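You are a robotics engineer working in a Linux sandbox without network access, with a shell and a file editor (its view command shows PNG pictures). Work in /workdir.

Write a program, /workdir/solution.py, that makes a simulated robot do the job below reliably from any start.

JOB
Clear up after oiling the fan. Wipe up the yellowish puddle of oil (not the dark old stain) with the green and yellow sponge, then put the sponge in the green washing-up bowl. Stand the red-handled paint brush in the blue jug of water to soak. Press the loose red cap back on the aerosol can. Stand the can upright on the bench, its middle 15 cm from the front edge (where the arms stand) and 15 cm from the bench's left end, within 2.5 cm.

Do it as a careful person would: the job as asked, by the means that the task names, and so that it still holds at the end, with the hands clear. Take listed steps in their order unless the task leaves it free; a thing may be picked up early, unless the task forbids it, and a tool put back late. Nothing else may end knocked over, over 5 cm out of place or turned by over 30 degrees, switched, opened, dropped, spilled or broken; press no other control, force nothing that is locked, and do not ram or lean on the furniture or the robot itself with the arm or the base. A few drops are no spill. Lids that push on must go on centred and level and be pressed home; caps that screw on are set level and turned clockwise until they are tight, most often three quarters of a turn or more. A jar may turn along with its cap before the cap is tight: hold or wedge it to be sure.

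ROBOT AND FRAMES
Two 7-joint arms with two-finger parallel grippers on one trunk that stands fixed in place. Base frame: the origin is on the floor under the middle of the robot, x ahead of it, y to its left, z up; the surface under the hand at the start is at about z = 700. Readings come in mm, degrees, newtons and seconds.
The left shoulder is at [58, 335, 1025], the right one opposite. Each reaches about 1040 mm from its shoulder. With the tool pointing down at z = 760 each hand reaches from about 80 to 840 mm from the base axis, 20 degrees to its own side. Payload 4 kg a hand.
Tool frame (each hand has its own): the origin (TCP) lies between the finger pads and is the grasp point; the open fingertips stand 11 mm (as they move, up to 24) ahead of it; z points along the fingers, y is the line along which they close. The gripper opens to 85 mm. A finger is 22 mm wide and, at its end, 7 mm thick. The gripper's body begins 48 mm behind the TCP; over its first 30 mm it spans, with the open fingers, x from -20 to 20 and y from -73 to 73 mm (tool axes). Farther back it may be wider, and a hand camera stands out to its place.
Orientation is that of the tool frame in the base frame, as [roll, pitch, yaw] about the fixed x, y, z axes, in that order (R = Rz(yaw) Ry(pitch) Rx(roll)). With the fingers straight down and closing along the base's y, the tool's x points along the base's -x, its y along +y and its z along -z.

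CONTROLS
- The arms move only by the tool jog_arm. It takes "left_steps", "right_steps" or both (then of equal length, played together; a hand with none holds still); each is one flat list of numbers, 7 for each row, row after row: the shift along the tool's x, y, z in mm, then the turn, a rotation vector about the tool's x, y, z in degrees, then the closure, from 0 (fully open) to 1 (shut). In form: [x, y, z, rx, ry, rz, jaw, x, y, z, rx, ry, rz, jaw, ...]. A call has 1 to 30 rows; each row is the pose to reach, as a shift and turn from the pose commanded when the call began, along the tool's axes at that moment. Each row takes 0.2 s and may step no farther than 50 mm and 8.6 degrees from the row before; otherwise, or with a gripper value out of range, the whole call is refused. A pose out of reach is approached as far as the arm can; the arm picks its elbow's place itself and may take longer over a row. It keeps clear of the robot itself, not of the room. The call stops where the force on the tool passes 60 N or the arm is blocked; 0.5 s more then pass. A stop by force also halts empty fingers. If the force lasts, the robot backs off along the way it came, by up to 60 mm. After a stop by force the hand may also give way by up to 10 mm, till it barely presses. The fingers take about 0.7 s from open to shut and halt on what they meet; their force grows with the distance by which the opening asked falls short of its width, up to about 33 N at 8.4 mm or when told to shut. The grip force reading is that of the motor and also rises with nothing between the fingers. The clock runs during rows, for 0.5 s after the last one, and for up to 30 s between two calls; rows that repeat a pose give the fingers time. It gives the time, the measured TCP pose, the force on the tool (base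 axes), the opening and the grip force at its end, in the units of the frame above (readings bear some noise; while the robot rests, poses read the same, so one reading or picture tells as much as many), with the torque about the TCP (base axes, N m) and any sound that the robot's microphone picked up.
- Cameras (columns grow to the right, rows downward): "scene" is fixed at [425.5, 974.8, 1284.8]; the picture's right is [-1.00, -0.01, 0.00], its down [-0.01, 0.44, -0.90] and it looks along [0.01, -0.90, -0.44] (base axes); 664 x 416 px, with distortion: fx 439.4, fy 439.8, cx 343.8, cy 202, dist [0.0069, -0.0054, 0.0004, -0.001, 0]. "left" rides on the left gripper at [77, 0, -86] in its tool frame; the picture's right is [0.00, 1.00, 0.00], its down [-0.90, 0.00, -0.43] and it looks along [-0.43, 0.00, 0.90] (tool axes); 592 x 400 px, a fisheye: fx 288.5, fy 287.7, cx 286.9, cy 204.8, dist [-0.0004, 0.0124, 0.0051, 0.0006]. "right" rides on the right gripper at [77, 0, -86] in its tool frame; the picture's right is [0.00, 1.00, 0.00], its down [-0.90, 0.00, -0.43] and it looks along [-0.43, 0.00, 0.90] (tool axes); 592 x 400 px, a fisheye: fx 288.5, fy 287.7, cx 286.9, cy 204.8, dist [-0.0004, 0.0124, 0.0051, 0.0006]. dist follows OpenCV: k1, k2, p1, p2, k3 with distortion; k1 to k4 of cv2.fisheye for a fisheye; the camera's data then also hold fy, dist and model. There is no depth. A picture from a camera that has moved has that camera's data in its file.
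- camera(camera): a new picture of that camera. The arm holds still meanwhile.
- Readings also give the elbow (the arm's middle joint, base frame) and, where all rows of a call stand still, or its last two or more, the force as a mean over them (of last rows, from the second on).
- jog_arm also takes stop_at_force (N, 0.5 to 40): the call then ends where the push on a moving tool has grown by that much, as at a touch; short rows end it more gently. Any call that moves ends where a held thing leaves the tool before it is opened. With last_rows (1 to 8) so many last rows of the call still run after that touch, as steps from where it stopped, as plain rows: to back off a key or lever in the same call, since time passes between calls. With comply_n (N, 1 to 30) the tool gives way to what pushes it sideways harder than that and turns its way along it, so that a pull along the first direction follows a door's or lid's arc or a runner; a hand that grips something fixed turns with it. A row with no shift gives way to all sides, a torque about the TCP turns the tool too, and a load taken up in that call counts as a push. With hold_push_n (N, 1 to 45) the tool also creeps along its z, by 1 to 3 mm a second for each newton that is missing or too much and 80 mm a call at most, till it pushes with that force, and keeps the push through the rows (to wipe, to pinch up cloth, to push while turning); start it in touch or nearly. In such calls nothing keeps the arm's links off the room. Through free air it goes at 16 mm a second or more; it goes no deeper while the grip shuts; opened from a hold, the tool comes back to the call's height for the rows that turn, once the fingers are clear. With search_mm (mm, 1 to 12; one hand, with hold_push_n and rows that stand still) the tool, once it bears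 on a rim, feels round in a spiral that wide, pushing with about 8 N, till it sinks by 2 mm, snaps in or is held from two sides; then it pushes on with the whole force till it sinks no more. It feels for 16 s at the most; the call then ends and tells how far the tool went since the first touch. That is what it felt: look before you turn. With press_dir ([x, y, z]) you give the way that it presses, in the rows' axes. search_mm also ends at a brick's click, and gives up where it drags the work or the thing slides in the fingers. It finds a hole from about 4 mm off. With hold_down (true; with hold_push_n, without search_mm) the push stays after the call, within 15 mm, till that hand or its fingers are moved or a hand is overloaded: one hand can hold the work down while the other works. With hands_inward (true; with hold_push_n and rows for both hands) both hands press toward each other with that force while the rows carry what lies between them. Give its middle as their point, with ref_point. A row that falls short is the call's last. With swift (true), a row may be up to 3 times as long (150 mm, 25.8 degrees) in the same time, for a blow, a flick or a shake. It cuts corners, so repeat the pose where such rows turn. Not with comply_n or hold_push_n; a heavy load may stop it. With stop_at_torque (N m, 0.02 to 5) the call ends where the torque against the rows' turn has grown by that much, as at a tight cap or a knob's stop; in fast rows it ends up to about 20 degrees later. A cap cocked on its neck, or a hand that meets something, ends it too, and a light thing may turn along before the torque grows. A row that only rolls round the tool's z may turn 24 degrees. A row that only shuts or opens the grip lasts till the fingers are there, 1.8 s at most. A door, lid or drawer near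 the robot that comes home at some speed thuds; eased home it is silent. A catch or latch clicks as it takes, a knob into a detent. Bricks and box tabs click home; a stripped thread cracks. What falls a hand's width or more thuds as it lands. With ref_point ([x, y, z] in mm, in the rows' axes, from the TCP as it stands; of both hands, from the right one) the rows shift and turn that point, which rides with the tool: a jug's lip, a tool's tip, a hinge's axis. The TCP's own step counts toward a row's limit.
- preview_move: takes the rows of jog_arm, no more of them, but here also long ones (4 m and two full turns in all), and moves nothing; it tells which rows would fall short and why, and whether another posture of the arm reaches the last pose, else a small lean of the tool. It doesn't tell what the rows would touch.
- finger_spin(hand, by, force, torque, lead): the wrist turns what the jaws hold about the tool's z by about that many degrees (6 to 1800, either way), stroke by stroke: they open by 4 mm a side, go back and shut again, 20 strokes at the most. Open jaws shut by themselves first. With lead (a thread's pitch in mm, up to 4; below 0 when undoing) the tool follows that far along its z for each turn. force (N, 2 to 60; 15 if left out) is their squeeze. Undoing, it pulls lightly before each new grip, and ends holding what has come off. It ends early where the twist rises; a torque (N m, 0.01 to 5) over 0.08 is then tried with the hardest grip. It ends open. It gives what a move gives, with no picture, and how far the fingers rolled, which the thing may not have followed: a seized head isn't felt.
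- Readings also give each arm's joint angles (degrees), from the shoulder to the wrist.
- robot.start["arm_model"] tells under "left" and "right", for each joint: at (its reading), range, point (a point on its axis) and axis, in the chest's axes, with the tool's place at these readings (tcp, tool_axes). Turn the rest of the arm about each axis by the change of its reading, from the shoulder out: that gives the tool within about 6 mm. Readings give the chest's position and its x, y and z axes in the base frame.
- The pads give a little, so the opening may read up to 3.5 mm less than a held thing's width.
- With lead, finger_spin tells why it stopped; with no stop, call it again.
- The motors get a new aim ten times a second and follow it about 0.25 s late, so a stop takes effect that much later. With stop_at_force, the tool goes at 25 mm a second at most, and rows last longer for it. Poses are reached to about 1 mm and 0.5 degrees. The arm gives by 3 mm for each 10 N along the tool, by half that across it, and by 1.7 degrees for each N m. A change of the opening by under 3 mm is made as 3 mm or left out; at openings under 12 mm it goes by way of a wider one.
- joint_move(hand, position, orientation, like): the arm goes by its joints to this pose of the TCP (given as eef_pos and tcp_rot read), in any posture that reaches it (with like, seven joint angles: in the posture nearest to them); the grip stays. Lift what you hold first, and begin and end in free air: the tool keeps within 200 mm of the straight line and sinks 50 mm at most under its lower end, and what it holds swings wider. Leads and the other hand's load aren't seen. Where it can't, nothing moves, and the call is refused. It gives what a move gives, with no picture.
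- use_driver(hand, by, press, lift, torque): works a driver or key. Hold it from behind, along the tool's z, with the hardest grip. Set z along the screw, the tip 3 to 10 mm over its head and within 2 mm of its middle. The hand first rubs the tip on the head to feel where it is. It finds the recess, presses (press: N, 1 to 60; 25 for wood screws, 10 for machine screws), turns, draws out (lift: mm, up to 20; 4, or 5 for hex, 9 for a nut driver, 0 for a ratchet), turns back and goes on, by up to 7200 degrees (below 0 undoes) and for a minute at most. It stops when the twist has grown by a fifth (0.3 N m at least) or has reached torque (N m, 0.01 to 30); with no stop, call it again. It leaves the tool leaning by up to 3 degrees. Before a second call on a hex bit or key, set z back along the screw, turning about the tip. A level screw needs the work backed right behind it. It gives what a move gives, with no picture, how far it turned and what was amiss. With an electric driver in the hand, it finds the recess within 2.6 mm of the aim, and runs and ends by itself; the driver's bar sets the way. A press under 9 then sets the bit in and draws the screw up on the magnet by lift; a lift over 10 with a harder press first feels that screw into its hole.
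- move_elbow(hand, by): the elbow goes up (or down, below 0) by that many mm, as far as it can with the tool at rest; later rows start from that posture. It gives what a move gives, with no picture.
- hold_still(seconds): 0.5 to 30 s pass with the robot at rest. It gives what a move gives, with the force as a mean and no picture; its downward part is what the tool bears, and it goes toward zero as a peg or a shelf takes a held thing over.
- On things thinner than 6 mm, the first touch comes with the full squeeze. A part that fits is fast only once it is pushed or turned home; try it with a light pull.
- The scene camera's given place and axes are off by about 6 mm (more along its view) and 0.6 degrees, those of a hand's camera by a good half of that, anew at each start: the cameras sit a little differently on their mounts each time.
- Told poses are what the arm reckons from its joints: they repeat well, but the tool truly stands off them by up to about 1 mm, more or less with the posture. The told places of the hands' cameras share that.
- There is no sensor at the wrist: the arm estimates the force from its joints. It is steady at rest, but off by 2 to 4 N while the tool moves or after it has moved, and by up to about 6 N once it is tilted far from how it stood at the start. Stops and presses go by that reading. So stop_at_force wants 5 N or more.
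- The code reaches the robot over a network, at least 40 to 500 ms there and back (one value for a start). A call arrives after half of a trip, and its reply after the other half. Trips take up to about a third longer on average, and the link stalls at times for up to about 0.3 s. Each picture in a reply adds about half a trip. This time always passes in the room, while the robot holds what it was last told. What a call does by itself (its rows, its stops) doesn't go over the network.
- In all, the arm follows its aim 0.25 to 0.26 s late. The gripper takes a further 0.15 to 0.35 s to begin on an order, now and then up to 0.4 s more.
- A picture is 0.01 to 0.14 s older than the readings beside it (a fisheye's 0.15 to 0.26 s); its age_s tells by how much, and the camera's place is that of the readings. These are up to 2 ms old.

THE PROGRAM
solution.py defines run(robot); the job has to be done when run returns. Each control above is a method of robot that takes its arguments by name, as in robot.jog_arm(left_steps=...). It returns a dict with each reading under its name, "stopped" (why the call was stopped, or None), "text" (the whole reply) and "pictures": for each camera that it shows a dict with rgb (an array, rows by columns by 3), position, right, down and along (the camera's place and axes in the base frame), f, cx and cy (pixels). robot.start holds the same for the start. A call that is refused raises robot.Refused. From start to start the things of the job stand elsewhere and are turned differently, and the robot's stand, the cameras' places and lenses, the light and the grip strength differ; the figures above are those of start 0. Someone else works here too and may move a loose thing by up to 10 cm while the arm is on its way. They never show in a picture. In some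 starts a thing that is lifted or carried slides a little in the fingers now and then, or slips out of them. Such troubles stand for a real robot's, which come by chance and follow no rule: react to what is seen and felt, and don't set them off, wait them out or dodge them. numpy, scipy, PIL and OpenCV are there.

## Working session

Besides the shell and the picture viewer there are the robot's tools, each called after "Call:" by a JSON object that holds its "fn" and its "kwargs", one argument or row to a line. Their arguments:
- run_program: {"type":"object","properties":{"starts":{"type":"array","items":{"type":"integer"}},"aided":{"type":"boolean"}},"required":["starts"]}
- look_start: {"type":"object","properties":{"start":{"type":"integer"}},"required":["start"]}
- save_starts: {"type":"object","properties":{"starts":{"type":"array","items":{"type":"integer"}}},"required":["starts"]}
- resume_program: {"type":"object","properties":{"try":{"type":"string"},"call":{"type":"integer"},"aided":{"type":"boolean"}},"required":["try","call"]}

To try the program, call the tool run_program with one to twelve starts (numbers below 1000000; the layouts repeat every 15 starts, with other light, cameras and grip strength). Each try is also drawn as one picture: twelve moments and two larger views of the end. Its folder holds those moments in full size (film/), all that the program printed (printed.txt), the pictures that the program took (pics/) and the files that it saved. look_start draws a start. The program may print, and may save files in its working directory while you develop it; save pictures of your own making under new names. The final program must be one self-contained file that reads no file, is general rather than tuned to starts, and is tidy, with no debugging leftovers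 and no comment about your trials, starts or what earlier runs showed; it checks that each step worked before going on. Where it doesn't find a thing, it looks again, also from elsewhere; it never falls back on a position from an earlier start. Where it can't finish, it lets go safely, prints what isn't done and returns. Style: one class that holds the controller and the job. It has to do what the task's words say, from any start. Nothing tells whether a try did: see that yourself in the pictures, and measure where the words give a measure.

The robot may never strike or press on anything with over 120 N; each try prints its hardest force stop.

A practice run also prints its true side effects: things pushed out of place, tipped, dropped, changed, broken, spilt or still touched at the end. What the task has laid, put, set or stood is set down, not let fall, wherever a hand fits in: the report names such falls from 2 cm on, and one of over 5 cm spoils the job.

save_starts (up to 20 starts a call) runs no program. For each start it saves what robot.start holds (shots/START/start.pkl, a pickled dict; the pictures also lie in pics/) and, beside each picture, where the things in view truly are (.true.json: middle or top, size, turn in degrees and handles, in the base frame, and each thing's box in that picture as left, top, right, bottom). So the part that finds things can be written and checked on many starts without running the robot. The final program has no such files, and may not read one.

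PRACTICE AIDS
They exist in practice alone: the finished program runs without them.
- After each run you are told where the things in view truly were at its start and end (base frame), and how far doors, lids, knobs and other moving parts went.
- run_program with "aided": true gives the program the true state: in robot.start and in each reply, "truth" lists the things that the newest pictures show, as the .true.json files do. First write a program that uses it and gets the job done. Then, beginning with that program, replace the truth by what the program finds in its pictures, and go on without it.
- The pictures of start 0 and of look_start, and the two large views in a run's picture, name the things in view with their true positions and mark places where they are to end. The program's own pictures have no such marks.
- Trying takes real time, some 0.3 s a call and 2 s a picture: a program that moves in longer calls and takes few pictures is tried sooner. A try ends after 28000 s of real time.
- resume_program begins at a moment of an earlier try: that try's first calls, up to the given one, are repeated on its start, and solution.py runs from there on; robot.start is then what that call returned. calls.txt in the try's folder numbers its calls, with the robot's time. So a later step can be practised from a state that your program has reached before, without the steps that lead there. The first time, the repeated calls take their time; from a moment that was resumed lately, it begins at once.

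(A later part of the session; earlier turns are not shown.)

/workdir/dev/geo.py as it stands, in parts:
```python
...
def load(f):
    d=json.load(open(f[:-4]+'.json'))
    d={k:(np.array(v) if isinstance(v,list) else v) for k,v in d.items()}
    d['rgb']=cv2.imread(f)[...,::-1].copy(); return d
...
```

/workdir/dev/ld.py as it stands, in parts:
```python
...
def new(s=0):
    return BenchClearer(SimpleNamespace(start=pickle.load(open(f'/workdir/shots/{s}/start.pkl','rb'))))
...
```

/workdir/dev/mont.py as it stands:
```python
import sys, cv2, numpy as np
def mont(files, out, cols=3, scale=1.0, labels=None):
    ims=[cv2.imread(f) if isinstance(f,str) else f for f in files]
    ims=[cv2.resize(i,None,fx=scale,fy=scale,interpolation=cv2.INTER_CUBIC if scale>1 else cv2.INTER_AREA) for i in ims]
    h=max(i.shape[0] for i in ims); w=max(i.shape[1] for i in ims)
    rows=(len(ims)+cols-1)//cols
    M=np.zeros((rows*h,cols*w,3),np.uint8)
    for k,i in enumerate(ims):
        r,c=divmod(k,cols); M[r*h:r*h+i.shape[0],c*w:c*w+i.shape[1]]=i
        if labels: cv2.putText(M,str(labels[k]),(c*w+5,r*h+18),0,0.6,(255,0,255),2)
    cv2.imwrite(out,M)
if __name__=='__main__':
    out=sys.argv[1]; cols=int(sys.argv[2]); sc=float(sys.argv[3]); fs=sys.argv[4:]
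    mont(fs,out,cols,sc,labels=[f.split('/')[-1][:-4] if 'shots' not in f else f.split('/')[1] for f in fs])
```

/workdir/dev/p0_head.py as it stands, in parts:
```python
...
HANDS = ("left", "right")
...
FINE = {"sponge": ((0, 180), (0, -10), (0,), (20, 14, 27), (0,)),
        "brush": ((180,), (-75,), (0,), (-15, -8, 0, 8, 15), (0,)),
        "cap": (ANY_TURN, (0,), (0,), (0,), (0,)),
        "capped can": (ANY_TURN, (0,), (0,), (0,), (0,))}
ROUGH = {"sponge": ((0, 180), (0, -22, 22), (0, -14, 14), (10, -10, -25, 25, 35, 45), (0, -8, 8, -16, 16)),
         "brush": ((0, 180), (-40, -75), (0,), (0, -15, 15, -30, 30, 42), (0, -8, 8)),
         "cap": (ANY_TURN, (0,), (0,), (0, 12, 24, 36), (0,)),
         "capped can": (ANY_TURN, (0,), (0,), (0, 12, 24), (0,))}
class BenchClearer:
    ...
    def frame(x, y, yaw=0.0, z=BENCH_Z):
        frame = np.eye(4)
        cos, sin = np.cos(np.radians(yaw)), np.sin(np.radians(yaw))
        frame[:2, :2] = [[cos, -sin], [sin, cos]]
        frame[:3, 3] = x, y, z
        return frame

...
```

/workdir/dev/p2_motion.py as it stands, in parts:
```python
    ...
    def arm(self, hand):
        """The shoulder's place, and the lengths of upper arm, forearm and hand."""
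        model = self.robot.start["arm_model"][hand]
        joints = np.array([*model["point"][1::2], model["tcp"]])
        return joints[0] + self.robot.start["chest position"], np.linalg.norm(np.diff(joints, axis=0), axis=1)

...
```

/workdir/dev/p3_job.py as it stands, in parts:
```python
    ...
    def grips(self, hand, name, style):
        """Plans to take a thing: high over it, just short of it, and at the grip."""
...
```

```bash
cd /workdir && cat dev/p3_job.py; cat dev/tail.py; cat dev/build.sh dev/lg.sh
```

```text
    # --------------------------------------------------------- keeping track

    def survey(self):
        """Look over the bench with both hands, calibrate their cameras and note what is where."""
        views = []
        for hand in ("right", "left"):
            self.take_turn(hand)
            own = [self.look(hand)] + [self.hover_camera(hand, x, y, z, (15, 0, 30), (heading,))
                                       for x, y, z, heading in TOURS[hand]]
            views += self.calibrate(hand, [view for view in own if view])
        for name in ("bowl", "jug", "cap", "brush", "sponge", "can"):
            frame = self.spot(name, views)
            if frame is not None:
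                self.things[name] = frame
        self.corner = self.search("bench's corner", self.spot_corner, views)
        self.oil = self.search("puddle", self.spot_puddle, views)
        self.elbow_room = self.bare_top(views)

    def lookouts(self):
        """Views from one place after another, the first over the active hand."""
        places = [(self.active, *self.pose(self.active)[:2])]
        for hand in sorted(HANDS, key=lambda hand: hand != self.active):
            places += [(hand, x, SIDE[hand] * y) for x, y in ((400, 40), (680, 60), (680, 330), (380, 360))]
        for hand, x, y in places:
            view = self.hover_camera(hand, x, y, 1160)
            if view:
                yield view

    def search(self, what, spot, views=()):
        """Find something in these views, or else by looking from other places."""
        found, recent = spot(views) if views else None, []
        lookouts = self.lookouts()
        while found is None:
            view = next(lookouts, None)
            if view is None:
                raise RuntimeError(f"the {what} is nowhere to be seen")
            recent = recent[-2:] + [view]
            found = spot(recent)
        return found

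    def find(self, name):
        if name not in self.things:
            self.things[name] = self.search(name, lambda views: self.spot(name, views))
        return self.things[name]

    def relocate(self, name, view):
        """The frame of a known thing in a new view, or None if the view doesn't show it."""
        old = self.things[name]
        if name == "can":
            places, scores = self.can_scores([view])
            away = np.linalg.norm(places - old[:2, 3], axis=1)
            scores = scores * (away < 140) + 0.1 * (away < 10)
            self.last_score = scores.max()
            return self.frame(*places[scores.argmax()]) if scores.max() > 0.33 else None
        round_thing = name in ("cap", "capped can", "jug")
        new = self.frame(*self.fit(name, [view], self.frame, [*old[:2, 3], self.yaw_of(old)],
                                   [5, 5, 0 if round_thing else 4]))
        self.last_score = self.likeness(view, name, new) or 0
        return new if (self.likeness(view, name, new) or 0) > 0.6 else self.spot(name, [view])

    def displaced(self, name, old, new):
        """How far a thing's outline has moved between two frames."""
        if name in ("sponge", "brush", "bowl"):
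            period = 360 if name == "brush" else 180
            turned = abs((self.yaw_of(new) - self.yaw_of(old) + period / 2) % period - period / 2)
        else:
            turned = 0
        return np.linalg.norm(new[:2, 3] - old[:2, 3]) + turned

    def refresh(self, view):
        """Follow the things in a view that were moved. Tells whether there were any."""
        moved = False
        for name, old in list(self.things.items()):
            if name == "can":
                doubtful = self.in_sight(view, self.carry(old, self.outline(SHAPES[name][0]))).mean() > 0.8
            else:
                likeness = self.likeness(view, name, old)
                doubtful = old[2, 3] == BENCH_Z and likeness is not None and likeness < 0.45
            new = self.relocate(name, view) if doubtful else None
            if (new is not None and self.displaced(name, old, new) > 15
                    and np.linalg.norm(new[:2, 3] - old[:2, 3]) < 160):
                self.things[name], moved = new, True
        return moved

    def inspect(self, hand, name, z, leans=(0, 15, 30, 45)):
        """Look at a thing from above until it is seen where it is thought to be."""
        for _ in range(5):
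            old = self.find(name)
            view = self.hover_camera(hand, *old[:2, 3], z, leans)
            if view is None:
                raise RuntimeError(f"the {hand} hand can't get over the {name}")
            new = self.nozzle_from_above(view, old) if name == "can" else None
            exact = new is not None or name != "can"
            if new is None:
                new = self.relocate(name, view)
            self.refresh(view)
            if new is None:
                del self.things[name]
                continue
            self.things[name] = new
            if exact and self.displaced(name, old, new) < 15:
                return new
        raise RuntimeError(f"the {name} can't be made out")

    # -------------------------------------------------------------- handling

    def holds(self, hand, name):
        return bool(self.load[hand]) and self.load[hand][0] == name

    def nearest_hand(self, name):
        place = self.find(name)[:2, 3]
        return min(HANDS, key=lambda hand: np.linalg.norm(place - self.arm(hand)[0][:2]))

    def overhead(self, hand, tool):
        return self.tool_frame(self.raised(hand, self.pose_of(tool, 0), OVERHEAD_Z))

    def grips(self, hand, name, style):
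        """Plans to take a thing: high over it, just short of it, and at the grip."""
        opening, width, _, height = GRIPS[name]
        turns, places, skews, pitches, rolls = style[name]
        plans, points = [], self.hand_points(hand, opening)
        tips = np.vstack([self.gripper_blocks(span)[[0, 3], :4].reshape(-1, 3) for span in (width, opening)])
        frame = self.find(name)
        floor = BENCH_Z + BOWL_FLOOR * self.in_bowl(frame)
        for turn, along, skew, pitch, roll in itertools.product(turns, places, skews, pitches, rolls):
            tool = (frame @ self.shift(along) @ self.turn("z", turn + skew) @ self.turn("x", roll)
                    @ self.turn("y", -pitch) @ self.turn("x", 180) @ self.shift(z=10 - self.tip_ahead(width)))
            tool[2, 3] += floor + height - self.carry(tool, tips)[:, 2].min()
            if np.isfinite(self.strain(hand, tool)):
                near = tool @ self.shift(z=-85)
                path = [self.overhead(hand, near), near, tool]
                room = self.room(self.sweep_frames(points, path), skip=(name,))
                if room > 3:
                    cost = (abs(along - places[0]) / 10 + abs(skew) / 4 + abs(pitch - pitches[0]) / 8
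                            + abs(roll) / 2 + max(25 - room, 0) / 2)
                    plans.append((cost, path))
        return plans

    def in_bowl(self, frame):
        if "bowl" not in self.things:
            return False
        return bool((np.abs((np.linalg.inv(self.things["bowl"]) @ frame)[:2, 3]) < [130, 110]).all())

    def pick(self, hand, name, style):
        """Take a thing and lift it. Tells whether this hand can get at it in this style."""
        opening, _, asked, _ = GRIPS[name]
        for _ in range(5):
            self.opening[hand] = opening
            old, poses = self.find(name), self.go_to_best(hand, self.grips(hand, name, style))
            if not poses:
                return False
            if self.refresh(self.look(hand)):
                continue
            self.move(hand, poses[1])
            new = self.relocate(name, self.look(hand))
            if new is None:
                del self.things[name]
                continue
            self.things[name] = new
            if self.displaced(name, old, new) > 15:
                continue
            if name == "sponge" and new[0] @ old[0] < 0 or "cap" in name:
                new = self.frame(*new[:2, 3], self.yaw_of(new) + 180 if name == "sponge" else self.yaw_of(old))
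            near, grip = (self.pose_of(new @ np.linalg.inv(old) @ self.tool_frame(pose), pose[3])
                          for pose in poses[1:])
            self.move(hand, 0.6 * near + 0.4 * grip)
            self.move(hand, grip, 25, stop_at_force=10)
            if np.linalg.norm((self.pose(hand) - grip)[:3]) < 5:
                self.set_fingers(hand, asked)
                if self.gripping(hand):
                    self.load[hand] = name, np.linalg.inv(self.tool(hand)) @ new
                    del self.things[name]
                    self.lift(hand, grip, near)
                    return True
                self.set_fingers(hand, opening)
            self.move(hand, near)
        raise RuntimeError(f"the {name} can't be gripped")

    def lift(self, hand, grip, near):
        """Lift what was gripped. The can is lifted by its cap, which shows whether that holds."""
        if not self.holds(hand, "capped can"):
            self.move(hand, grip + [0, 0, 10, 0, 0, 0], 40)
            self.move(hand, near + [0, 0, 10, 0, 0, 0])
            return
        before, frame = self.look(hand), self.tool(hand) @ self.load[hand][1]
        self.move(hand, grip + [0, 0, CAN_LIFT, 0, 0, 0], 20)
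        after = self.look(hand)
        wall = np.array([[*(frame[:2, 3] + 33 * self.way(grip[3] + angle)), BENCH_Z + z]
                         for angle in range(-35, 36, 3) for z in range(95, 122)])
        columns, rows = np.round(self.project(before, wall)).astype(int).T
        self.last_score = np.abs(after.grey - before.grey)[rows, columns].mean()
        if np.abs(after.grey - before.grey)[rows, columns].mean() > 0.09:
            self.move(hand, grip, 10, stop_at_force=6)
            self.let_go(hand)
            self.cap_is_home = False
            raise RuntimeError("the cap came off the can")

    def let_go(self, hand):
        name, hold = self.load[hand]
        frame = self.tool(hand) @ hold
        upright = name != "brush" or frame[2, 2] > 0.9
        self.things[name] = self.frame(*frame[:2, 3], self.yaw_of(frame)) if upright else frame
        self.load[hand] = None
        self.set_fingers(hand, GRIPS[name][0])

    def bring(self, hand, places, skip=()):
        """Carry the load to the start of the best way for it, and return the hand's poses on that way.

        places gives the ways, each as a cost and a list of frames for the load.
        """
        for _ in range(5):
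            name, hold = self.load[hand]
            points, plans = self.hand_points(hand, self.opening[hand] + 25), []
            for cost, frames in places():
                tools = [frame @ np.linalg.inv(hold) for frame in frames]
                if all(np.isfinite(self.strain(hand, tool)) for tool in tools):
                    room = self.room(self.sweep_frames(points, tools), skip)
                    if room > 4:
                        plans.append((cost + max(30 - room, 0) / 2, tools))
            poses = self.go_to_best(hand, plans)
            if not poses:
                raise RuntimeError(f"the {hand} hand finds no way to set the {name} there")
            if not self.refresh(self.look(hand)) and self.load[hand][1] is hold:
                break
        return poses

    def set_down(self, hand, above, down):
        """Lower the load till it bears, let go and draw the hand back."""
        if above[2] > down[2] + 35:
            self.move(hand, down + (above - down) * 30 / (above[2] - down[2]), 90)
        if self.move(hand, down, 12, stop_at_force=7) and self.pose(hand)[2] > down[2] + 15:
            raise RuntimeError(f"something is in the way of the {self.load[hand][0]}")
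        self.let_go(hand)
        pose = self.pose(hand)
        self.move(hand, self.pose_of(self.tool(hand) @ self.shift(z=-65), pose[3]), 70)

    def put_aside(self, hand, taker):
        """Set the load down on a clean, free place that is handy for the taker."""
        name = self.load[hand][0]
        outline = np.vstack([self.outline(part) for part in SHAPES[name]])
        spine = np.linspace([outline[:, 0].min() + 20, 0, 0], [outline[:, 0].max() - 20, 0, 0], 9)

        def places():
            for x, y, yaw in itertools.product(range(70, 211, 35), range(-700, -60, 40), range(0, 360, 30)):
                frame = self.corner @ self.frame(x, y, yaw, 0)
                cells = ((self.carry(frame, spine)[:, :2] - WORK_AREA[::2]) / 2).astype(int)
                if self.elbow_room[tuple(np.maximum(cells, 0).T)].min() > outline[:, 1].max() + 12:
                    room = self.room(self.carry(frame, outline))
                    cost = np.linalg.norm(frame[:2, 3] - [400, SIDE[taker] * 100]) / 40 + max(90 - room, 0) / 8
                    yield cost, [self.shift(z=z) @ frame for z in (CAN_LIFT if name == "capped can" else 45, -2)]

        self.set_down(hand, *self.bring(hand, places))

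    def drag_nearer(self, hand, name):
        """Draw a flat thing closer with the fingertips. Tells whether this hand can."""
        frame, plans, points = self.find(name), [], self.hand_points(hand, 0)
        outline = self.carry(frame, np.vstack([self.outline(part) for part in SHAPES[name]]))
        bearing = np.degrees(np.arctan2(*(frame[:2, 3] - self.arm(hand)[0][:2])[::-1]))
        for lean, aside, slant in itertools.product(range(20, 61, 10), range(-40, 41, 20), range(-60, 61, 20)):
            tool = (self.frame(*frame[:2, 3], bearing + aside, BENCH_Z + 0.55 * np.ptp(outline[:, 2]))
                    @ self.turn("y", -lean) @ self.turn("x", 180) @ self.shift(z=-self.tip_ahead(0)))
            pulls = [self.shift(*(-length * self.way(bearing + slant))) for length in (0, 30, 60, 90, 120)]
            room = min(self.room(np.vstack([self.carry(pull @ tool, points) for pull in pulls]), (name,)),
                       self.room(np.vstack([self.carry(pull, outline) for pull in pulls[1:]]), (name,)))
            if room > 3:
                near = self.shift(z=45) @ tool
                plans.append((lean / 10 + (abs(aside) + abs(slant)) / 20 + max(25 - room, 0) / 2,
                              [self.overhead(hand, near), near, tool, pulls[-1] @ tool]))
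        self.opening[hand] = 0
        poses = self.go_to_best(hand, plans)
        if poses and not self.refresh(self.look(hand)):
            _, near, down, end = poses
            self.move(hand, near)
            self.move(hand, down, 12, stop_at_force=7)
            end[2] = self.pose(hand)[2]
            self.move(hand, end, 25, stop_at_force=18)
            self.things[name] = self.shift(*(self.pose(hand) - down)[:2]) @ frame
            self.move(hand, self.pose(hand) + [0, 0, 45, 0, 0, 0])
            self.opening[hand] = FULL_OPENING
            self.inspect(hand, name, 1080, (15, 0, 30, 45))
        return bool(poses)

    def fetch(self, hand, name):
        """Get a thing into a hand in a fine grip; if need be, it is first moved to a handier place."""
        for _ in range(5):
            for holder in HANDS:
                if self.load[holder] and not (holder == hand and self.holds(hand, name)):
                    self.put_aside(holder, hand)
            if self.holds(hand, name) or self.pick(hand, name, FINE):
                return
            helpers = sorted(HANDS, key=lambda helper: min(
                [cost + self.strain(helper, frames[-1]) for cost, frames in self.grips(helper, name, ROUGH)],
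                default=1000 + (helper != self.nearest_hand(name))))
            helper = next((helper for helper in helpers if self.pick(helper, name, ROUGH)), None)
            if helper:
                self.put_aside(helper, hand)
            elif "cap" in name or not any(self.drag_nearer(helper, name) for helper in helpers):
                break
        raise RuntimeError(f"the {name} is out of reach")

    # --------------------------------------------------------------- the job

    def strokes(self, oil):
        """Ways for the sponge over these points: above, down, and the corners of its sweep."""
        for yaw in ANY_TURN:
            frame = self.frame(*oil.mean(0), yaw)
            local = (oil - frame[:2, 3]) @ frame[:2, :2]
            frame = frame @ self.shift(*(local.min(0) + local.max(0)) / 2)
            along, across = np.clip(np.ptp(local, axis=0) / 2 - [27, 8], [5, 14], 60)
            yield 0, [frame @ self.shift(*offset) for offset in (
                (0, 0, 150), (0, 0, 0), (along, across, 0), (along, -across, 0),
                (-along, -across, 0), (-along, across, 0))]

    def wipe_oil(self):
        hand = self.nearest_hand("bowl")
        self.fetch(hand, "sponge")
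        for turn in range(6):
            view = self.hover_camera(hand, *self.oil.mean(0), 1050, (0,))
            if view is None:
                raise RuntimeError("the puddle is out of reach")
            self.refresh(view)
            oil = self.oil_left(view)
            if turn and not len(oil):
                return
            self.oil = np.vstack([self.oil, oil])
            oil = oil if turn else self.oil
            _, down, first, second, third, _ = self.bring(hand, lambda: self.strokes(oil))
            tips = self.carry(self.tool_frame(down), self.gripper_blocks(self.opening[hand]).reshape(-1, 3))
            down[2] += BENCH_Z + max(6 - turn, 3) - tips[:, 2].min()
            self.move(hand, down + [0, 0, 30, 0, 0, 0])
            self.move(hand, down, 15, stop_at_force=15)
            down = self.pose(hand)
            phases = np.linspace(0, 2 * np.pi, 31)[1:]
            self.jog(hand, [down] * 8)
            self.jog(hand, down + np.outer(np.sin(phases), second - third) / 2
                     + np.outer(np.sin(3 * phases), first - second) / 2)
            self.move(hand, down + [0, 0, 30, 0, 0, 0], 60)
        raise RuntimeError("oil is left on the bench")

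    def stow_sponge(self):
        hand = self.nearest_hand("bowl")

        def places():
            bowl, hold = self.things["bowl"], self.load[hand][1]
            for x, y, yaw, tilt in itertools.product(range(-75, 76, 25), range(-60, 61, 30), ANY_TURN[::2],
                                                     (0, -10, 10)):
                frame = bowl @ self.frame(x, y, yaw, BOWL_FLOOR + 0.8 * abs(tilt)) @ self.turn("y", tilt)
                above = self.overhead(hand, frame @ np.linalg.inv(hold)) @ hold
                yield np.hypot(x, y) / 60 + abs(tilt) / 2, [above, frame]

        self.fetch(hand, "sponge")
        self.inspect(hand, "bowl", 1110)
        self.set_down(hand, *self.bring(hand, places))
        self.move(hand, self.raised(hand, self.pose(hand), OVERHEAD_Z))
        frame = self.relocate("sponge", self.look(hand))
        if frame is None or not self.in_bowl(frame):
            del self.things["sponge"]
            if not self.in_bowl(self.find("sponge")):
                raise RuntimeError("the sponge isn't in the bowl")

    def soak_brush(self):
        hand = self.nearest_hand("jug")

        def places():
            jug = self.things["jug"]
            for yaw in ANY_TURN:
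                foot = self.frame(*jug[:2, 3], yaw) @ self.shift(8)
                brush = foot @ self.turn("y", 72) @ self.shift(-110, 0, -8)
                facing_spout = abs((yaw - self.yaw_of(jug) + 180) % 360 - 180) < 40
                yield 4 * facing_spout, [self.shift(z=z) @ brush for z in (JUG_HEIGHT + 40, 6)]

        self.fetch(hand, "brush")
        self.inspect(hand, "jug", 1100)
        above, down = self.bring(hand, places, skip=("jug",))
        self.move(hand, above - [0, 0, 25, 0, 0, 0])
        if self.move(hand, down + [0, 0, 30, 0, 0, 0], 25, stop_at_force=7):
            raise RuntimeError("the brush doesn't go into the jug")
        self.set_down(hand, self.pose(hand), down)
        view, stood = self.look(hand), self.things["brush"]

        def leaning(x, y, pitch, roll):
            return (stood @ self.shift(110, y, x) @ self.turn("y", pitch) @ self.turn("z", roll)
                    @ self.shift(-110))

        frame = leaning(*self.fit("brush", [view], leaning, [0, 0, 0, 0], [6, 6, 4, 4]))
        self.last_score = self.likeness(view, "brush", frame), self.likeness(view, "jug", self.things["jug"])
        self.things["brush"] = frame
        self.move(hand, self.raised(hand, self.pose(hand), 1000))

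    def place_cap(self, hand):
        """Set the cap on the can, centred and level."""
        self.fetch(hand, "cap")
        self.inspect(hand, "can", BENCH_Z + CAN_HEIGHT + 165, (0,))
        seat = CAPPED_HEIGHT - CAP_HEIGHT

        def places():
            for yaw in ANY_TURN:
                yield 0, [self.frame(*self.things["can"][:2, 3], yaw, BENCH_Z + z)
                          for z in (CAN_HEIGHT + 25, seat - 9)]

        above, down = self.bring(hand, places, skip=("can",))
        self.move(hand, down + [0, 0, 22, 0, 0, 0], 20, stop_at_force=7)
        touched = self.move(hand, down, 8, stop_at_force=6)
        if not touched or self.pose(hand)[2] > down[2] + 19:
            self.move(hand, above)
            raise RuntimeError("the cap doesn't find its seat")
        self.load[hand] = None
        self.things["capped can"] = self.things.pop("can")
        self.set_fingers(hand, FULL_OPENING)
        self.move(hand, above + [0, 0, 15, 0, 0, 0])

    def press_cap(self, hand):
        """Press the middle of the cap with the shut fingers till it snaps."""
        can = self.inspect(hand, "capped can", BENCH_Z + CAPPED_HEIGHT + 150, (0,))
        self.set_fingers(hand, 0)
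        top = np.array([*can[:2, 3], BENCH_Z + CAPPED_HEIGHT + self.tip_ahead(0), self.pose(hand)[3], 0, 0])
        self.move(hand, top + [0, 0, 18, 0, 0, 0])
        if not self.move(hand, top - [0, 0, 8, 0, 0, 0], 10, stop_at_force=6):
            raise RuntimeError("the fingers missed the cap")
        for force in (20, 32, 40):
            self.move(hand, top - [0, 0, 45, 0, 0, 0], 16, stop_at_force=force)
            if "snap" in self.state.get("heard", ""):
                break
        self.move(hand, top + [0, 0, 30, 0, 0, 0])
        self.set_fingers(hand, FULL_OPENING)

    def cap_can(self):
        name = "capped can" if "capped can" in self.things else "can"
        over = self.shift(z=CAN_HEIGHT + 80) @ self.find(name) @ self.turn("x", 180)
        hand = "left" if self.strain("left", over) < 2 else self.nearest_hand(name)
        if name == "can":
            self.place_cap(hand)
        self.press_cap(hand)
        self.fetch(hand, "capped can")

    def stand_can(self):
        goal = (self.corner @ self.shift(EDGE_DISTANCE, -EDGE_DISTANCE))[:2, 3]

        def places():
            for yaw in ANY_TURN:
                yield 0, [self.frame(*goal, yaw, BENCH_Z + z) for z in (CAN_LIFT, -6)]

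        self.fetch("left", "capped can")
        self.set_down("left", *self.bring("left", places))
        can = self.inspect("left", "capped can", BENCH_Z + CAPPED_HEIGHT + 150, (0,))
        if np.linalg.norm(can[:2, 3] - goal) > 12:
            raise RuntimeError("the can stands off its place")

    def withdraw(self):
        """After a setback: take the active hand up, and set down what it still holds."""
        hand = self.active
        if not self.load[hand]:
            self.opening[hand] = max(self.opening[hand], 60)
        if not self.holds(hand, "capped can"):
            self.move(hand, self.raised(hand, self.pose(hand), OVERHEAD_Z + 40), 80)
        if self.load[hand]:
            self.put_aside(hand, hand)

    def attempt(self, step, tries=1):
        """Tells whether a step worked within so many tries."""
        for _ in range(tries):
            try:
                step()
                return True
            except (RuntimeError, self.robot.Refused) as trouble:
                print("Setback:", trouble)
                if step != self.withdraw:
                    self.attempt(self.withdraw, 2)
        return False

    def run(self):
        steps = [("wiping up the oil", self.wipe_oil),
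                 ("putting the sponge in the bowl", self.stow_sponge),
                 ("standing the brush in the jug", self.soak_brush),
                 ("pressing the cap on the can", self.cap_can),
                 ("standing the can in its place", self.stand_can)]
        surveyed = self.attempt(self.survey)
        undone = [label for label, step in steps if not (surveyed and self.attempt(step, 4))]
        self.attempt(lambda: self.park(self.active))
        print("Not done: " + "; ".join(undone) if undone else "The job is done.")


def _f(v):
    if isinstance(v, np.ndarray) and v.shape == (4, 4):
        return f"({v[0,3]:.0f},{v[1,3]:.0f},{v[2,3]:.0f} {BenchClearer.yaw_of(v):.0f}d)"
    if isinstance(v, np.ndarray):
        return str(v.round(1).tolist()) if v.size < 8 else f"[{len(v)} pts {v.mean(0).round().tolist() if len(v) else ''}]"
    if isinstance(v, SimpleNamespace): return f"v{getattr(v, 'n', '')}"
    if v is FINE: return 'FINE'
    if v is ROUGH: return 'ROUGH'
    if callable(v): return 'fn'
    if isinstance(v, (list, tuple)): return '[' + ','.join(_f(x) for x in v[:3]) + ']'
    if isinstance(v, (float, np.floating)): return f"{v:.2f}"
    return str(v)


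class Traced(BenchClearer):
    last_score = None

    def jog(self, hand, poses, **options):
        try:
            return super().jog(hand, poses, **options)
        finally:
            s = self.state
            extra = {k: v for k, v in s.items() if not k.startswith(('left_', 'right_', 'chest')) and 'joints allow' not in k and k not in ('text', 'pictures', 'truth', 'clock', 'arm_model') and v is not None}
            if 'as much as was asked' in extra.get('stopped', ''): extra['stopped'] = 'TOUCH'
            print(f"#{self.robot.n} {s['clock']:.0f}s/{time.time() - T0:.0f} {hand[0]} {self.pose(hand).round(1).tolist()} F{s[hand + '_ft_force']} o{s[hand + '_opening']} g{s[hand + '_grasp_force']}".replace(', ', ' '), list(options.values()) or '', extra or '')

    def look(self, hand):
        load = self.load[hand]
        view = super().look(hand)
        view.n = self.robot.n
        print(f"#{self.robot.n} look {hand}", ('SLID ' + _f((self.load[hand][1] @ np.linalg.inv(load[1]))[:3, 3]) + _f(Rotation.from_matrix((self.load[hand][1] @ np.linalg.inv(load[1]))[:3, :3]).as_rotvec(degrees=True))) if load is not self.load[hand] else '')
        with open('views.pkl', 'ab') as f:
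            pickle.dump((self.robot.n, hand, view.picture, view.tool, view.opening, self.mount[hand], self.white[hand], dict(self.things), load), f)
        return view


def _trace(name, enter):
    inner = getattr(BenchClearer, name, None)
    if inner is None: return
    def call(self, *a, **k):
        head = f"{name}({','.join(_f(x) for x in a)})"
        if enter: print('>', head)
        self.last_score = None
        r = inner(self, *a, **k)
        if (r is not None and r is not False) or not enter and name != 'refresh' or self.last_score is not None and name != 'refresh':
            print('  =', head, _f(r), '' if self.last_score is None else 'q' + _f(self.last_score))
        return r
    setattr(Traced, name, call)


for _n in 'wipe_oil stow_sponge soak_brush cap_can stand_can place_cap press_cap pick put_aside drag_nearer withdraw search lift'.split(): _trace(_n, True)
for _n in 'spot relocate refresh nozzle_from_above spot_corner spot_puddle oil_left'.split(): _trace(_n, False)


class Counting:
    def __init__(self, robot):
        self._r, self.n = robot, 0

    def __getattr__(self, k):
        v = getattr(self._r, k)
        if k in ('start', 'Refused'):
            return v
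        def call(**a):
            self.n += 1
            r = v(**a)
            if k == 'preview_move' and 'fall short' in r['text']: print('   preview:', r['text'][:170])
            return r
        return call


import time, pickle
T0 = time.time()


def run(robot):
    Traced(Counting(robot)).run()
#!/bin/bash
cd /workdir; cat dev/p0_head.py dev/p1_vision.py dev/p2_motion.py dev/p3_job.py ${1:-dev/tail.py} > solution.py; python3 -c "import ast;ast.parse(open('/workdir/solution.py').read())"; wc -l solution.py
#!/bin/bash
# lg.sh run from to  : compact log
f=/workdir/runs/$1/trace.txt; [ -f $f ] || f=/workdir/runs/$1/printed.txt
sed -E "s/, 'stopped in row.*/}/; s/\{'stopped': 'TOUCH'\}/TOUCH/; s/([0-9])\.[0-9]( |\]|,)/\1\2/g; s/s\/[0-9]+ /s /" $f | awk -v a=${2:-0} -v b=${3:-99999} '/^#/{n=substr($1,2)+0} n>=a && n<=b' | cut -c1-${4:-130}
```

```bash
cd /workdir && ls runs | tail -20; ls runs/006_start23 runs/006_start23/film; cat dev/pv.py dev/ld.py; cat dev/mock0.py; nproc; free -g
```

```text
002_start0
003_start0
004_start0
004_start1
004_start4
005_start0
006_start15
006_start20
006_start23
006_start26
runs/006_start23:
calls.txt
film
film.png
pics
printed.txt
solution.py
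views.pkl

runs/006_start23/film:
00_0s.png
01_62s.png
02_100s.png
03_131s.png
04_194s.png
05_274s.png
06_378s.png
07_520s.png
08_718s.png
09_843s.png
10_987s.png
11_1149s.png
# pv.py cols scale run:n,n,n ...  -> /tmp/m.png  (pictures by call number, with things drawn if n ends with +)
import sys; sys.path.insert(0,'/workdir/dev')
from ld import *
ims=[];lab=[]
for a in sys.argv[3:]:
    run,ns=a.split(':'); R={r[0]:r for r in recs(run)}; b=new(0)
    for n in ns.split(','):
        r=R[int(n.rstrip('+'))]; im=np.ascontiguousarray(r[2]['rgb'][...,::-1])
        if n.endswith('+'):
            v=view(b,r); T=dict(r[7])
            if r[8]: T[r[8][0]]=r[3]@r[8][1]
            for name,f in T.items():
                for part in SHAPES[name]:
                    px=b.project(v,b.carry(f,b.outline(part))).astype(np.int32)
                    cv2.polylines(im,[cv2.convexHull(px)],True,(255,0,255),1)
        ims.append(im); lab.append(run.split('start')[1]+':'+n)
mont(ims,'/tmp/m.png',int(sys.argv[1]),float(sys.argv[2]),lab)
import sys,pickle,json,time; sys.path.insert(0,'/workdir/dev')
from types import SimpleNamespace
exec(open('/workdir/dev/p0_head.py').read()+open('/workdir/dev/p1_vision.py').read()+open('/workdir/dev/p2_motion.py').read()+open('/workdir/dev/p3_job.py').read())
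from mont import mont
np.set_printoptions(precision=2,suppress=True,linewidth=200)
def recs(run):
    out=[]
    with open(f'/workdir/runs/{run}/views.pkl','rb') as f:
        while True:
            try: out.append(pickle.load(f))
            except EOFError: return out
def new(s=0):
    return BenchClearer(SimpleNamespace(start=pickle.load(open(f'/workdir/shots/{s}/start.pkl','rb'))))
def view(b,r,own=True):
    if own: b.mount[r[1]]=r[5]
    b.white[r[1]]=r[6]
    v=b.make_view(r[1],r[2],r[3],r[4]); v.n=r[0]; return v
import sys,pickle,json,copy,os; sys.path.insert(0,'/workdir')
import numpy as np
from scipy.spatial.transform import Rotation
import solution as S
NAMES={'sponge':'sponge','bowl':'washing up bowl','brush':'paint brush','jug':'measuring jug','can':'penetrating oil can','cap':'lid'}
class Refused(Exception): pass
class Mock:
    Refused=Refused
    def __init__(s,n):
        s.start=pickle.load(open(f'/workdir/shots/{n}/start.pkl','rb')); s.s={k:v for k,v in s.start.items() if k not in('pictures','arm_model')}
        s.T={t['name']:t for k in ('left','right','scene') for t in json.load(open(f'/workdir/shots/{n}/pics/000_{k}.true.json'))['things']}
        s.top=np.array(s.T['clear left end of the bench']['top']); s.T['lid']={'centre':s.top+[65,-150,0]}
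        c=np.array(s.T['sponge']['corners']); d=c[2]-c[1]; d2=c[1]-c[0]; d=d if np.hypot(*d[:2])>np.hypot(*d2[:2]) else d2; s.T['sponge']['yaw']=np.degrees(np.arctan2(d[1],d[0]))
    def F(s,h):
        F=np.eye(4); F[:3,:3]=Rotation.from_euler('xyz',s.s[h+'_tcp_rot'],degrees=True).as_matrix(); F[:3,3]=s.s[h+'_eef_pos']; return F
    def jog_arm(s,**a):
        s.s=dict(s.s); s.s['stopped']=None
        for h in('left','right'):
            if h+'_steps' in a:
                r=np.array(a[h+'_steps']).reshape(-1,7); assert 1<=len(r)<=30
                assert np.linalg.norm(np.diff(np.vstack([[0,0,0],r[:,:3]]),axis=0),axis=1).max()<=50
                R=Rotation.from_rotvec(np.vstack([[0,0,0],r[:,3:6]]),degrees=True); assert np.degrees((R[:-1].inv()*R[1:]).magnitude()).max()<=8.6
                F=s.F(h); D=np.eye(4); D[:3,:3]=R[-1].as_matrix(); D[:3,3]=r[-1,:3]; F=F@D
                s.s[h+'_eef_pos']=F[:3,3].tolist(); s.s[h+'_tcp_rot']=Rotation.from_matrix(F[:3,:3]).as_euler('xyz',degrees=True).tolist()
                q=list(s.s[h+'_joint angles']); F0=s.F(h)@np.linalg.inv(D)
                for row,Rr in zip(r,R[1:]):
                    D[:3,:3]=Rr.as_matrix(); q[6]=-S.SIDE[h]*B.pose_of(F0@D,-S.SIDE[h]*q[6])[3]
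                s.s[h+'_joint angles']=q; s.s[h+'_opening']=round(max(85*(1-r[-1,6]),10)); s.s['clock']+=0.2*len(r)+.7; s.s[h+'_grasp_force']=5
                if a.get('stop_at_force')==6: s.s['stopped']='as much as was asked'
                if a.get('stop_at_force')==20: s.s['heard']='snap'
        return s.s
    def preview_move(s,**a): return {'text':'ok'}
    def hold_still(s,**a): return s.s
    def camera(s,camera): return {'pictures':s.start['pictures']}
if __name__=='__main__':
    os.chdir('/tmp')
    m=Mock(int(sys.argv[1]))
    class T(S.Traced):
        def calibrate(s,h,v): return v
        n_oil=0
        def spot(s,n,v): t=m.T[NAMES[n]]; return s.frame(*t['centre'][:2],t.get('yaw',0))
        def spot_puddle(s,v): return m.top[:2]+[-127,-111]+np.array([31*s.way(a) for a in range(0,360,10)])
        def spot_corner(s,v): return s.frame(*(m.top[:2]+[-255,270]))
        def bare_top(s,v):
            V=[s.make_view(h,m.start['pictures'][h],F0[h],85) for h in S.HANDS]; return S.BenchClearer.bare_top(s,V)
        def fit(s,n,v,f,st,steps): return np.array(st,float)
        def likeness(s,*a): return 1
        def relocate(s,n,v): return s.things[n]
        def oil_left(s,v): return np.zeros((0,2))
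        def nozzle_from_above(s,v,f): return f
        def project(s,v,p): return np.clip(S.BenchClearer.project(v,p),0,399)
    B=T(S.Counting(m)); F0={h:m.F(h) for h in S.HANDS}; B.run()
    os.remove('views.pkl')
2
               total        used        free      shared  buff/cache   available
Mem:               3           0           3           0           0           3
Swap:              0           0           0
```

```bash
cd /workdir && python3 - <<'E'
import json,glob
for s in range(15):
    f=glob.glob(f'shots/{s}/pics/*scene.true.json') or glob.glob(f'shots/{s}/**/*scene*.true.json',recursive=True)
    d=json.load(open(f[0]))
    if s==0: print(json.dumps(d)[:1500])
    break
E
```

```text
{"time_s": 0.0, "things": [{"name": "sponge", "centre": [726.0, -188.0, 716.0], "corners": [[779.0, -196.0, 717.0], [754.0, -142.0, 703.0], [673.0, -180.0, 703.0], [698.0, -234.0, 703.0]], "top_z": 732.0, "box": [228, 190, 265, 209]}, {"name": "washing up bowl", "centre": [666.0, 276.0, 775.0], "size": [360.0, 320.0, 150.0], "yaw": -5.0, "tilt": 0, "foot_top_z": [700.0, 850.0], "box": [96, 206, 322, 358]}, {"name": "paint brush", "centre": [561.0, -172.0, 708.0], "size": [220.0, 51.0, 17.0], "yaw": 76.0, "tilt": 0, "foot_top_z": [700.0, 717.0], "handles": [[545.0, -234.0, 708.0]], "box": [289, 190, 317, 214]}, {"name": "measuring jug", "centre": [313.0, -190.0, 772.0], "size": [173.0, 120.0, 145.0], "yaw": 163.0, "tilt": 0, "foot_top_z": [700.0, 845.0], "handles": [[236.0, -167.0, 780.0]], "box": [359, 153, 419, 214]}, {"name": "penetrating oil can", "centre": [441.0, -35.0, 781.0], "size": [66.0, 66.0, 162.0], "yaw": -79.0, "tilt": 0, "foot_top_z": [700.0, 861.0], "box": [330, 176, 355, 240]}, {"name": "clear left end of the bench", "top": [475.0, 180.0, 700.0], "size":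 [480.0, 420.0], "yaw": -90.0}]}
```

View /workdir/runs/006_start23/film.png

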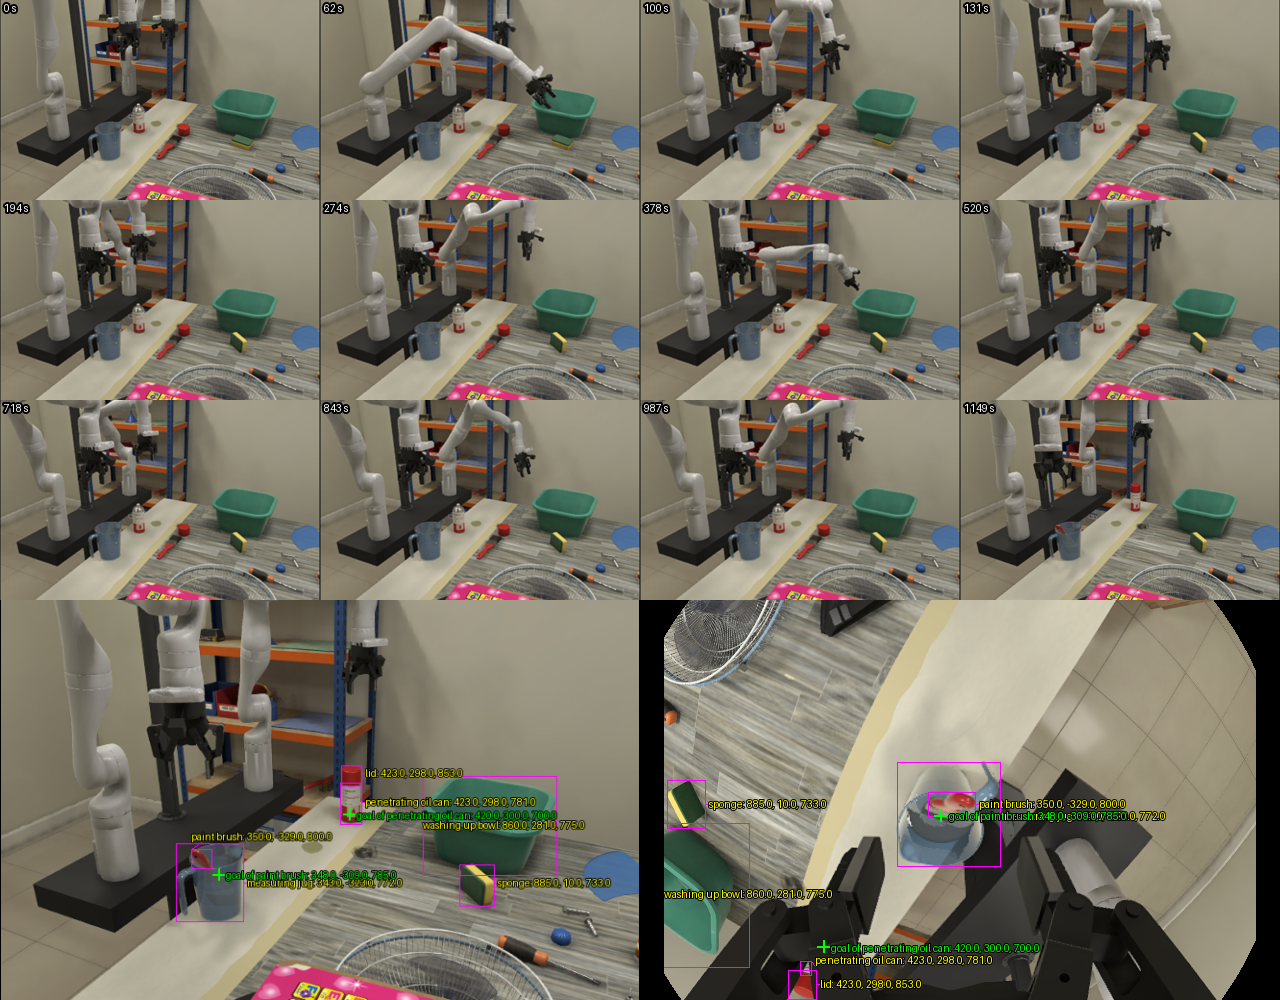

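```bash
cd /workdir && dev/lg.sh 006_start23 0 130 150
```

```text
#1 look right 
#3 4s r [426 -375 1066 120 -7 12] F[-1 -2 0] o85 g0  
#4 look right 
#6 8s r [494 -244 911 60 7 12] F[-1 -1 -1] o85 g0  
#7 8s r [493 -245 896 60 7 13] F[-1 -2 -0] o85 g0  
#8 look right 
#10 10s r [493 -245 910 60 7 12] F[-1 -2 -1] o85 g0  
#11 13s r [648 -171 1046 0 15 0] F[-2 -0 -2] o85 g0  
#12 look right 
#14 20s r [398 -429 1101 -0 0 -0] F[-0 -2 0] o85 g0  
#15 look left 
#17 23s l [362 320 1067 -129 -9 -11] F[0 1 1] o85 g0  
#18 look left 
#20 27s l [502 7 915 -70 5 -13] F[0 -0 1] o85 g0  
#21 look left 
#23 31s l [627 61 1077 0 14 -0] F[1 0 2] o85 g0  
#24 look left 
  = spot(bowl,[v,v,v]) (860,274,700 87d) q0.95
  = spot(jug,[v,v,v]) (345,-311,700 -109d) q0.80
  = spot(cap,[v,v,v]) (588,30,700 9d) q0.94
  = spot(brush,[v,v,v]) (573,-138,700 89d) q0.89
  = spot(sponge,[v,v,v]) (898,46,700 166d) q0.91
  = spot(can,[v,v,v]) (352,-46,700 0d) q0.47
> search(bench's corner,fn,[v,v,v])
  = spot_corner([v,v,v]) (270,450,700 -0d) q0.19
  = search(bench's corner,fn,[v,v,v]) (270,450,700 -0d) q0.19
> search(puddle,fn,[v,v,v])
  = spot_puddle([v,v,v]) [747 pts [398, 69]] 
  = search(puddle,fn,[v,v,v]) [747 pts [398, 69]] 
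> wipe_oil()
> pick(left,sponge,FINE)
> pick(right,sponge,ROUGH)
#26 56s l [399 430 1100 0 0 0] F[0 0 1] o82 g0  
#28 62s r [828 27 939 -6 45 12] F[-2 -1 -1] o82 g0  
#29 63s r [830 26 908 -6 45 12] F[-2 -1 -1] o82 g0  
#30 look right 
#31 64s r [829 27 801 -6 45 12] F[-2 -1 -1] o82 g0  
#32 look right 
  = relocate(sponge,v32) (901,48,700 166d) q0.88
#33 66s r [856 35 777 -6 45 12] F[-2 -0 -1] o82 g0  
#34 68s r [892 46 743 -6 45 12] F[-2 -0 -1] o82 g0 [10] 
#35 71s r [892 45 744 -6 45 13] F[-2 -1 -0] o42 g2  
> lift(right,[892, 45, 743, -6, 45, 12],[832, 28, 800, -6, 45, 12])
#36 72s r [892 46 752 -6 45 13] F[-2 -1 -1] o44 g0  
Setback: the sponge slipped out of the right hand
> withdraw()
#37 76s r [892 46 950 -6 45 13] F[-2 -0 -1] o59 g0  
> wipe_oil()
> pick(left,sponge,FINE)
> search(sponge,fn)
#39 81s r [322 -40 1073 0 0 -0] F[-0 -2 -0] o59 g0  
#40 look right 
  = spot(sponge,[v40]) (444,480,700 5d) q0.72
  = search(sponge,fn) (444,480,700 5d) q0.72
#42 84s r [399 -430 1099 0 -0 -0] F[-0 -0 -0] o59 g0  
#44 87s l [420 479 910 4 13 1] F[-0 0 0] o82 g0  
#45 look left 
  = spot(sponge,[v45]) None q0.45
  = relocate(sponge,v45) None q0.45
#46 88s l [421 478 817 4 14 1] F[1 -0 0] o82 g0  
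#47 look left 
  = spot(sponge,[v47]) None q0.45
  = relocate(sponge,v47) None q0.45
> search(sponge,fn)
#49 91s l [344 478 1074 -0 0 0] F[0 0 -0] o82 g0  
#50 look left 
  = spot(sponge,[v50]) None q0.45
#52 95s l [322 38 1074 -0 0 -0] F[0 0 1] o82 g0  
#53 look left 
  = spot(sponge,[v50,v53]) None q0.45
#55 98s l [628 61 1057 0 14 0] F[0 1 0] o82 g0  
#56 look left 
  = spot(sponge,[v50,v53,v56]) (901,61,700 167d) q0.96
  = search(sponge,fn) (901,61,700 167d) q0.96
  = pick(left,sponge,FINE) False q0.96
> pick(left,sponge,ROUGH)
> pick(right,sponge,ROUGH)
> drag_nearer(left,sponge)
#58 103s l [880 52 910 22 55 22] F[-1 1 1] o0 g26  
#59 look left 
#60 105s l [882 53 774 22 55 22] F[0 0 1] o0 g27  
#61 109s l [881 52 741 21 56 22] F[1 0 5] o0 g25 [7] TOUCH
#62 115s l [790 -25 739 21 55 22] F[0 0 1] o0 g27 [18] 
#63 116s l [790 -25 784 21 55 22] F[-0 0 1] o0 g27  
#65 118s l [790 -25 909 21 55 22] F[0 0 0] o85 g0  
#66 122s l [789 -5 967 -30 26 -14] F[1 0 1] o85 g0  
#67 look left 
  = spot(sponge,[v67]) None q0.45
  = relocate(sponge,v67) None q0.45
  = spot(sponge,[v67]) None q0.45
  = relocate(sponge,v67) None q0.45
> search(sponge,fn)
#69 124s l [769 6 1047 -30 25 -15] F[0 0 2] o85 g0  
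#70 look left 
  = spot(sponge,[v70]) None q0.45
#72 128s l [332 77 1073 -29 0 0] F[0 -1 0] o85 g0  
#73 look left 
  = spot(sponge,[v70,v73]) None q0.45
#75 131s l [635 85 1054 -30 12 -7] F[1 -0 1] o85 g0  
#76 look left 
  = spot(sponge,[v70,v73,v76]) (625,503,700 68d) q0.64
  = search(sponge,fn) (625,503,700 68d) q0.64
#78 135s l [571 502 977 -0 15 -0] F[1 0 1] o85 g0  
#79 look left 
  = spot(sponge,[v79]) None q0.45
  = relocate(sponge,v79) None q0.45
  = spot(sponge,[v79]) None q0.45
  = relocate(sponge,v79) None q0.45
> search(sponge,fn)
#81 137s l [495 502 1076 0 0 0] F[2 1 1] o85 g0  
#82 look left 
  = spot(sponge,[v82]) None q0.45
#84 142s l [324 38 1074 -0 -0 0] F[0 0 0] o85 g0  
#85 look left 
  = spot(sponge,[v82,v85]) None q0.45
#87 144s l [628 61 1056 0 14 0] F[-1 -0 1] o85 g0  
#88 look left 
  = spot(sponge,[v82,v85,v88]) None q0.45
#90 147s l [602 329 1072 -0 0 -0] F[0 -0 1] o85 g0  
#91 look left 
  = spot(sponge,[v85,v88,v91]) None q0.45
#93 151s l [302 359 1075 0 -0 -0] F[0 1 2] o85 g0  
#94 look left 
  = spot(sponge,[v88,v91,v94]) None q0.45
#96 152s l [400 430 1099 0 -0 0] F[0 0 1] o85 g0  
#98 156s r [322 -39 1074 0 -0 -0] F[-0 -2 -0] o82 g0  
#99 look right 
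  = spot(sponge,[v91,v94,v99]) (436,480,700 155d) q0.50
  = search(sponge,fn) (436,480,700 155d) q0.50
#101 160s r [399 -431 1098 -0 0 0] F[-1 -1 -0] o82 g0  
#103 162s l [383 480 977 -0 15 0] F[1 -0 2] o85 g0  
#104 look left 
  = spot(sponge,[v104]) None q0.45
  = relocate(sponge,v104) None q0.45
  = spot(sponge,[v104]) None q0.45
  = relocate(sponge,v104) None q0.45
> search(sponge,fn)
#106 164s l [307 480 1074 0 0 -0] F[0 0 3] o85 g0  
#107 look left 
  = spot(sponge,[v107]) None q0.45
#109 168s l [322 39 1074 0 0 -0] F[0 1 1] o85 g0  
#110 look left 
  = spot(sponge,[v107,v110]) None q0.45
#112 171s l [627 59 1055 -0 14 -0] F[1 -0 1] o85 g0  
#113 look left 
  = spot(sponge,[v107,v110,v113]) None q0.45
#115 174s l [603 330 1073 -0 0 -0] F[0 -0 0] o85 g0  
#116 look left 
  = spot(sponge,[v110,v113,v116]) None q0.45
#118 177s l [303 359 1073 0 0 0] F[1 0 0] o85 g0  
#119 look left 
  = spot(sponge,[v113,v116,v119]) None q0.45
#121 179s l [400 430 1099 -0 -0 -0] F[0 -0 2] o85 g0  
#123 182s r [322 -39 1073 0 -0 0] F[-1 -2 0] o82 g0  
#124 look right 
  = spot(sponge,[v116,v119,v124]) (436,479,700 155d) q0.49
  = search(sponge,fn) (436,479,700 155d) q0.49
#126 186s r [399 -431 1100 -0 -0 -0] F[-1 -0 0] o82 g0  
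#128 188s l [383 480 977 -0 14 -0] F[0 -0 1] o85 g0  
#129 look left 
  = spot(sponge,[v129]) None q0.45
  = relocate(sponge,v129) None q0.45
  = spot(sponge,[v129]) None q0.45
  = relocate(sponge,v129) None q0.45
> search(sponge,fn)
```

```bash
cd /workdir && cat > dev/truth.py <<'E'
import json,numpy as np
def truth(n):
    T={t['name']:t for k in ('left','right','scene') for t in json.load(open(f'/workdir/shots/{n}/pics/000_{k}.true.json'))['things']}
    top=np.array(T['clear left end of the bench']['top'])
    c=np.array(T['sponge']['corners']); d=c[2]-c[1]; d2=c[1]-c[0]; d=d if np.hypot(*d[:2])>np.hypot(*d2[:2]) else d2
    o={'sponge':(*T['sponge']['centre'][:2],np.degrees(np.arctan2(d[1],d[0]))),'cap':(*(top[:2]+[65,-150]),0)}
    for k,nm in (('bowl','washing up bowl'),('brush','paint brush'),('jug','measuring jug'),('can','penetrating oil can')):
        o[k]=(*T[nm]['centre'][:2],T[nm].get('yaw',0))
    return o,top
E
python3 - <<'E'
import sys; sys.path.insert(0,'/workdir/dev')
from ld import *
from truth import truth
for n in range(15):
    b=new(n); o,top=truth(n); b.things={k:b.frame(*v) for k,v in o.items()}
    s=o['sponge']; line=f"{n:2d} sp {s[0]:.0f},{s[1]:.0f} {s[2]%180:.0f} bowl {o['bowl'][0]:.0f},{o['bowl'][1]:.0f}"
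    for h in HANDS:
        sh=b.arm(h)[0]; d=np.array(s[:2])-sh[:2]; br=np.degrees(np.arctan2(d[1],d[0]))
        line+=f" | {h[0]} d{np.hypot(*d):.0f} ang{(s[2]-br+90)%180-90:.0f} F{len(b.grips(h,'sponge',FINE))} R{len(b.grips(h,'sponge',ROUGH))}"
    print(line)
print(b.arm('left'))
E
```

```text
 0 sp 726,-188 25 bowl 666,276 | l d848 ang63 F0 R30 | r d685 ang13 F6 R296
 1 sp 747,-282 61 bowl 871,189 | l d923 ang-77 F0 R0 | r d693 ang57 F6 R305
 2 sp 574,-256 164 bowl 753,234 | l d783 ang33 F5 R181 | r d522 ang-25 F12 R482
 3 sp 859,-4 20 bowl 778,207 | l d870 ang43 F0 R9 | r d865 ang-2 F0 R68
 4 sp 638,-92 130 bowl 833,305 | l d720 ang-14 F6 R265 | r d628 ang-73 F12 R458
 5 sp 612,-194 152 bowl 863,53 | l d764 ang16 F3 R88 | r d573 ang-42 F9 R316
 6 sp 830,-247 114 bowl 728,248 | l d964 ang-29 F0 R3 | r d779 ang-72 F0 R114
 7 sp 771,49 83 bowl 840,309 | l d761 ang-75 F0 R32 | r d807 ang55 F0 R100
 8 sp 899,47 167 bowl 859,274 | l d888 ang6 F0 R1 | r d924 ang-37 F0 R2
 9 sp 922,-172 8 bowl 785,82 | l d997 ang38 F0 R0 | r d880 ang-3 F0 R73
10 sp 784,-280 159 bowl 747,237 | l d950 ang19 F0 R12 | r d729 ang-26 F6 R264
11 sp 554,110 38 bowl 740,223 | l d541 ang62 F0 R90 | r d665 ang-4 F0 R90
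12 sp 671,-285 90 bowl 821,126 | l d868 ang-44 F0 R45 | r d616 ang85 F7 R371
13 sp 757,-160 159 bowl 684,212 | l d853 ang14 F2 R133 | r d722 ang-35 F6 R267
14 sp 819,-134 84 bowl 856,208 | l d891 ang-64 F0 R1 | r d787 ang69 F0 R104
(array([  61.8,  335. , 1024.8]), array([420.77, 314.43, 309.5 ]))
```

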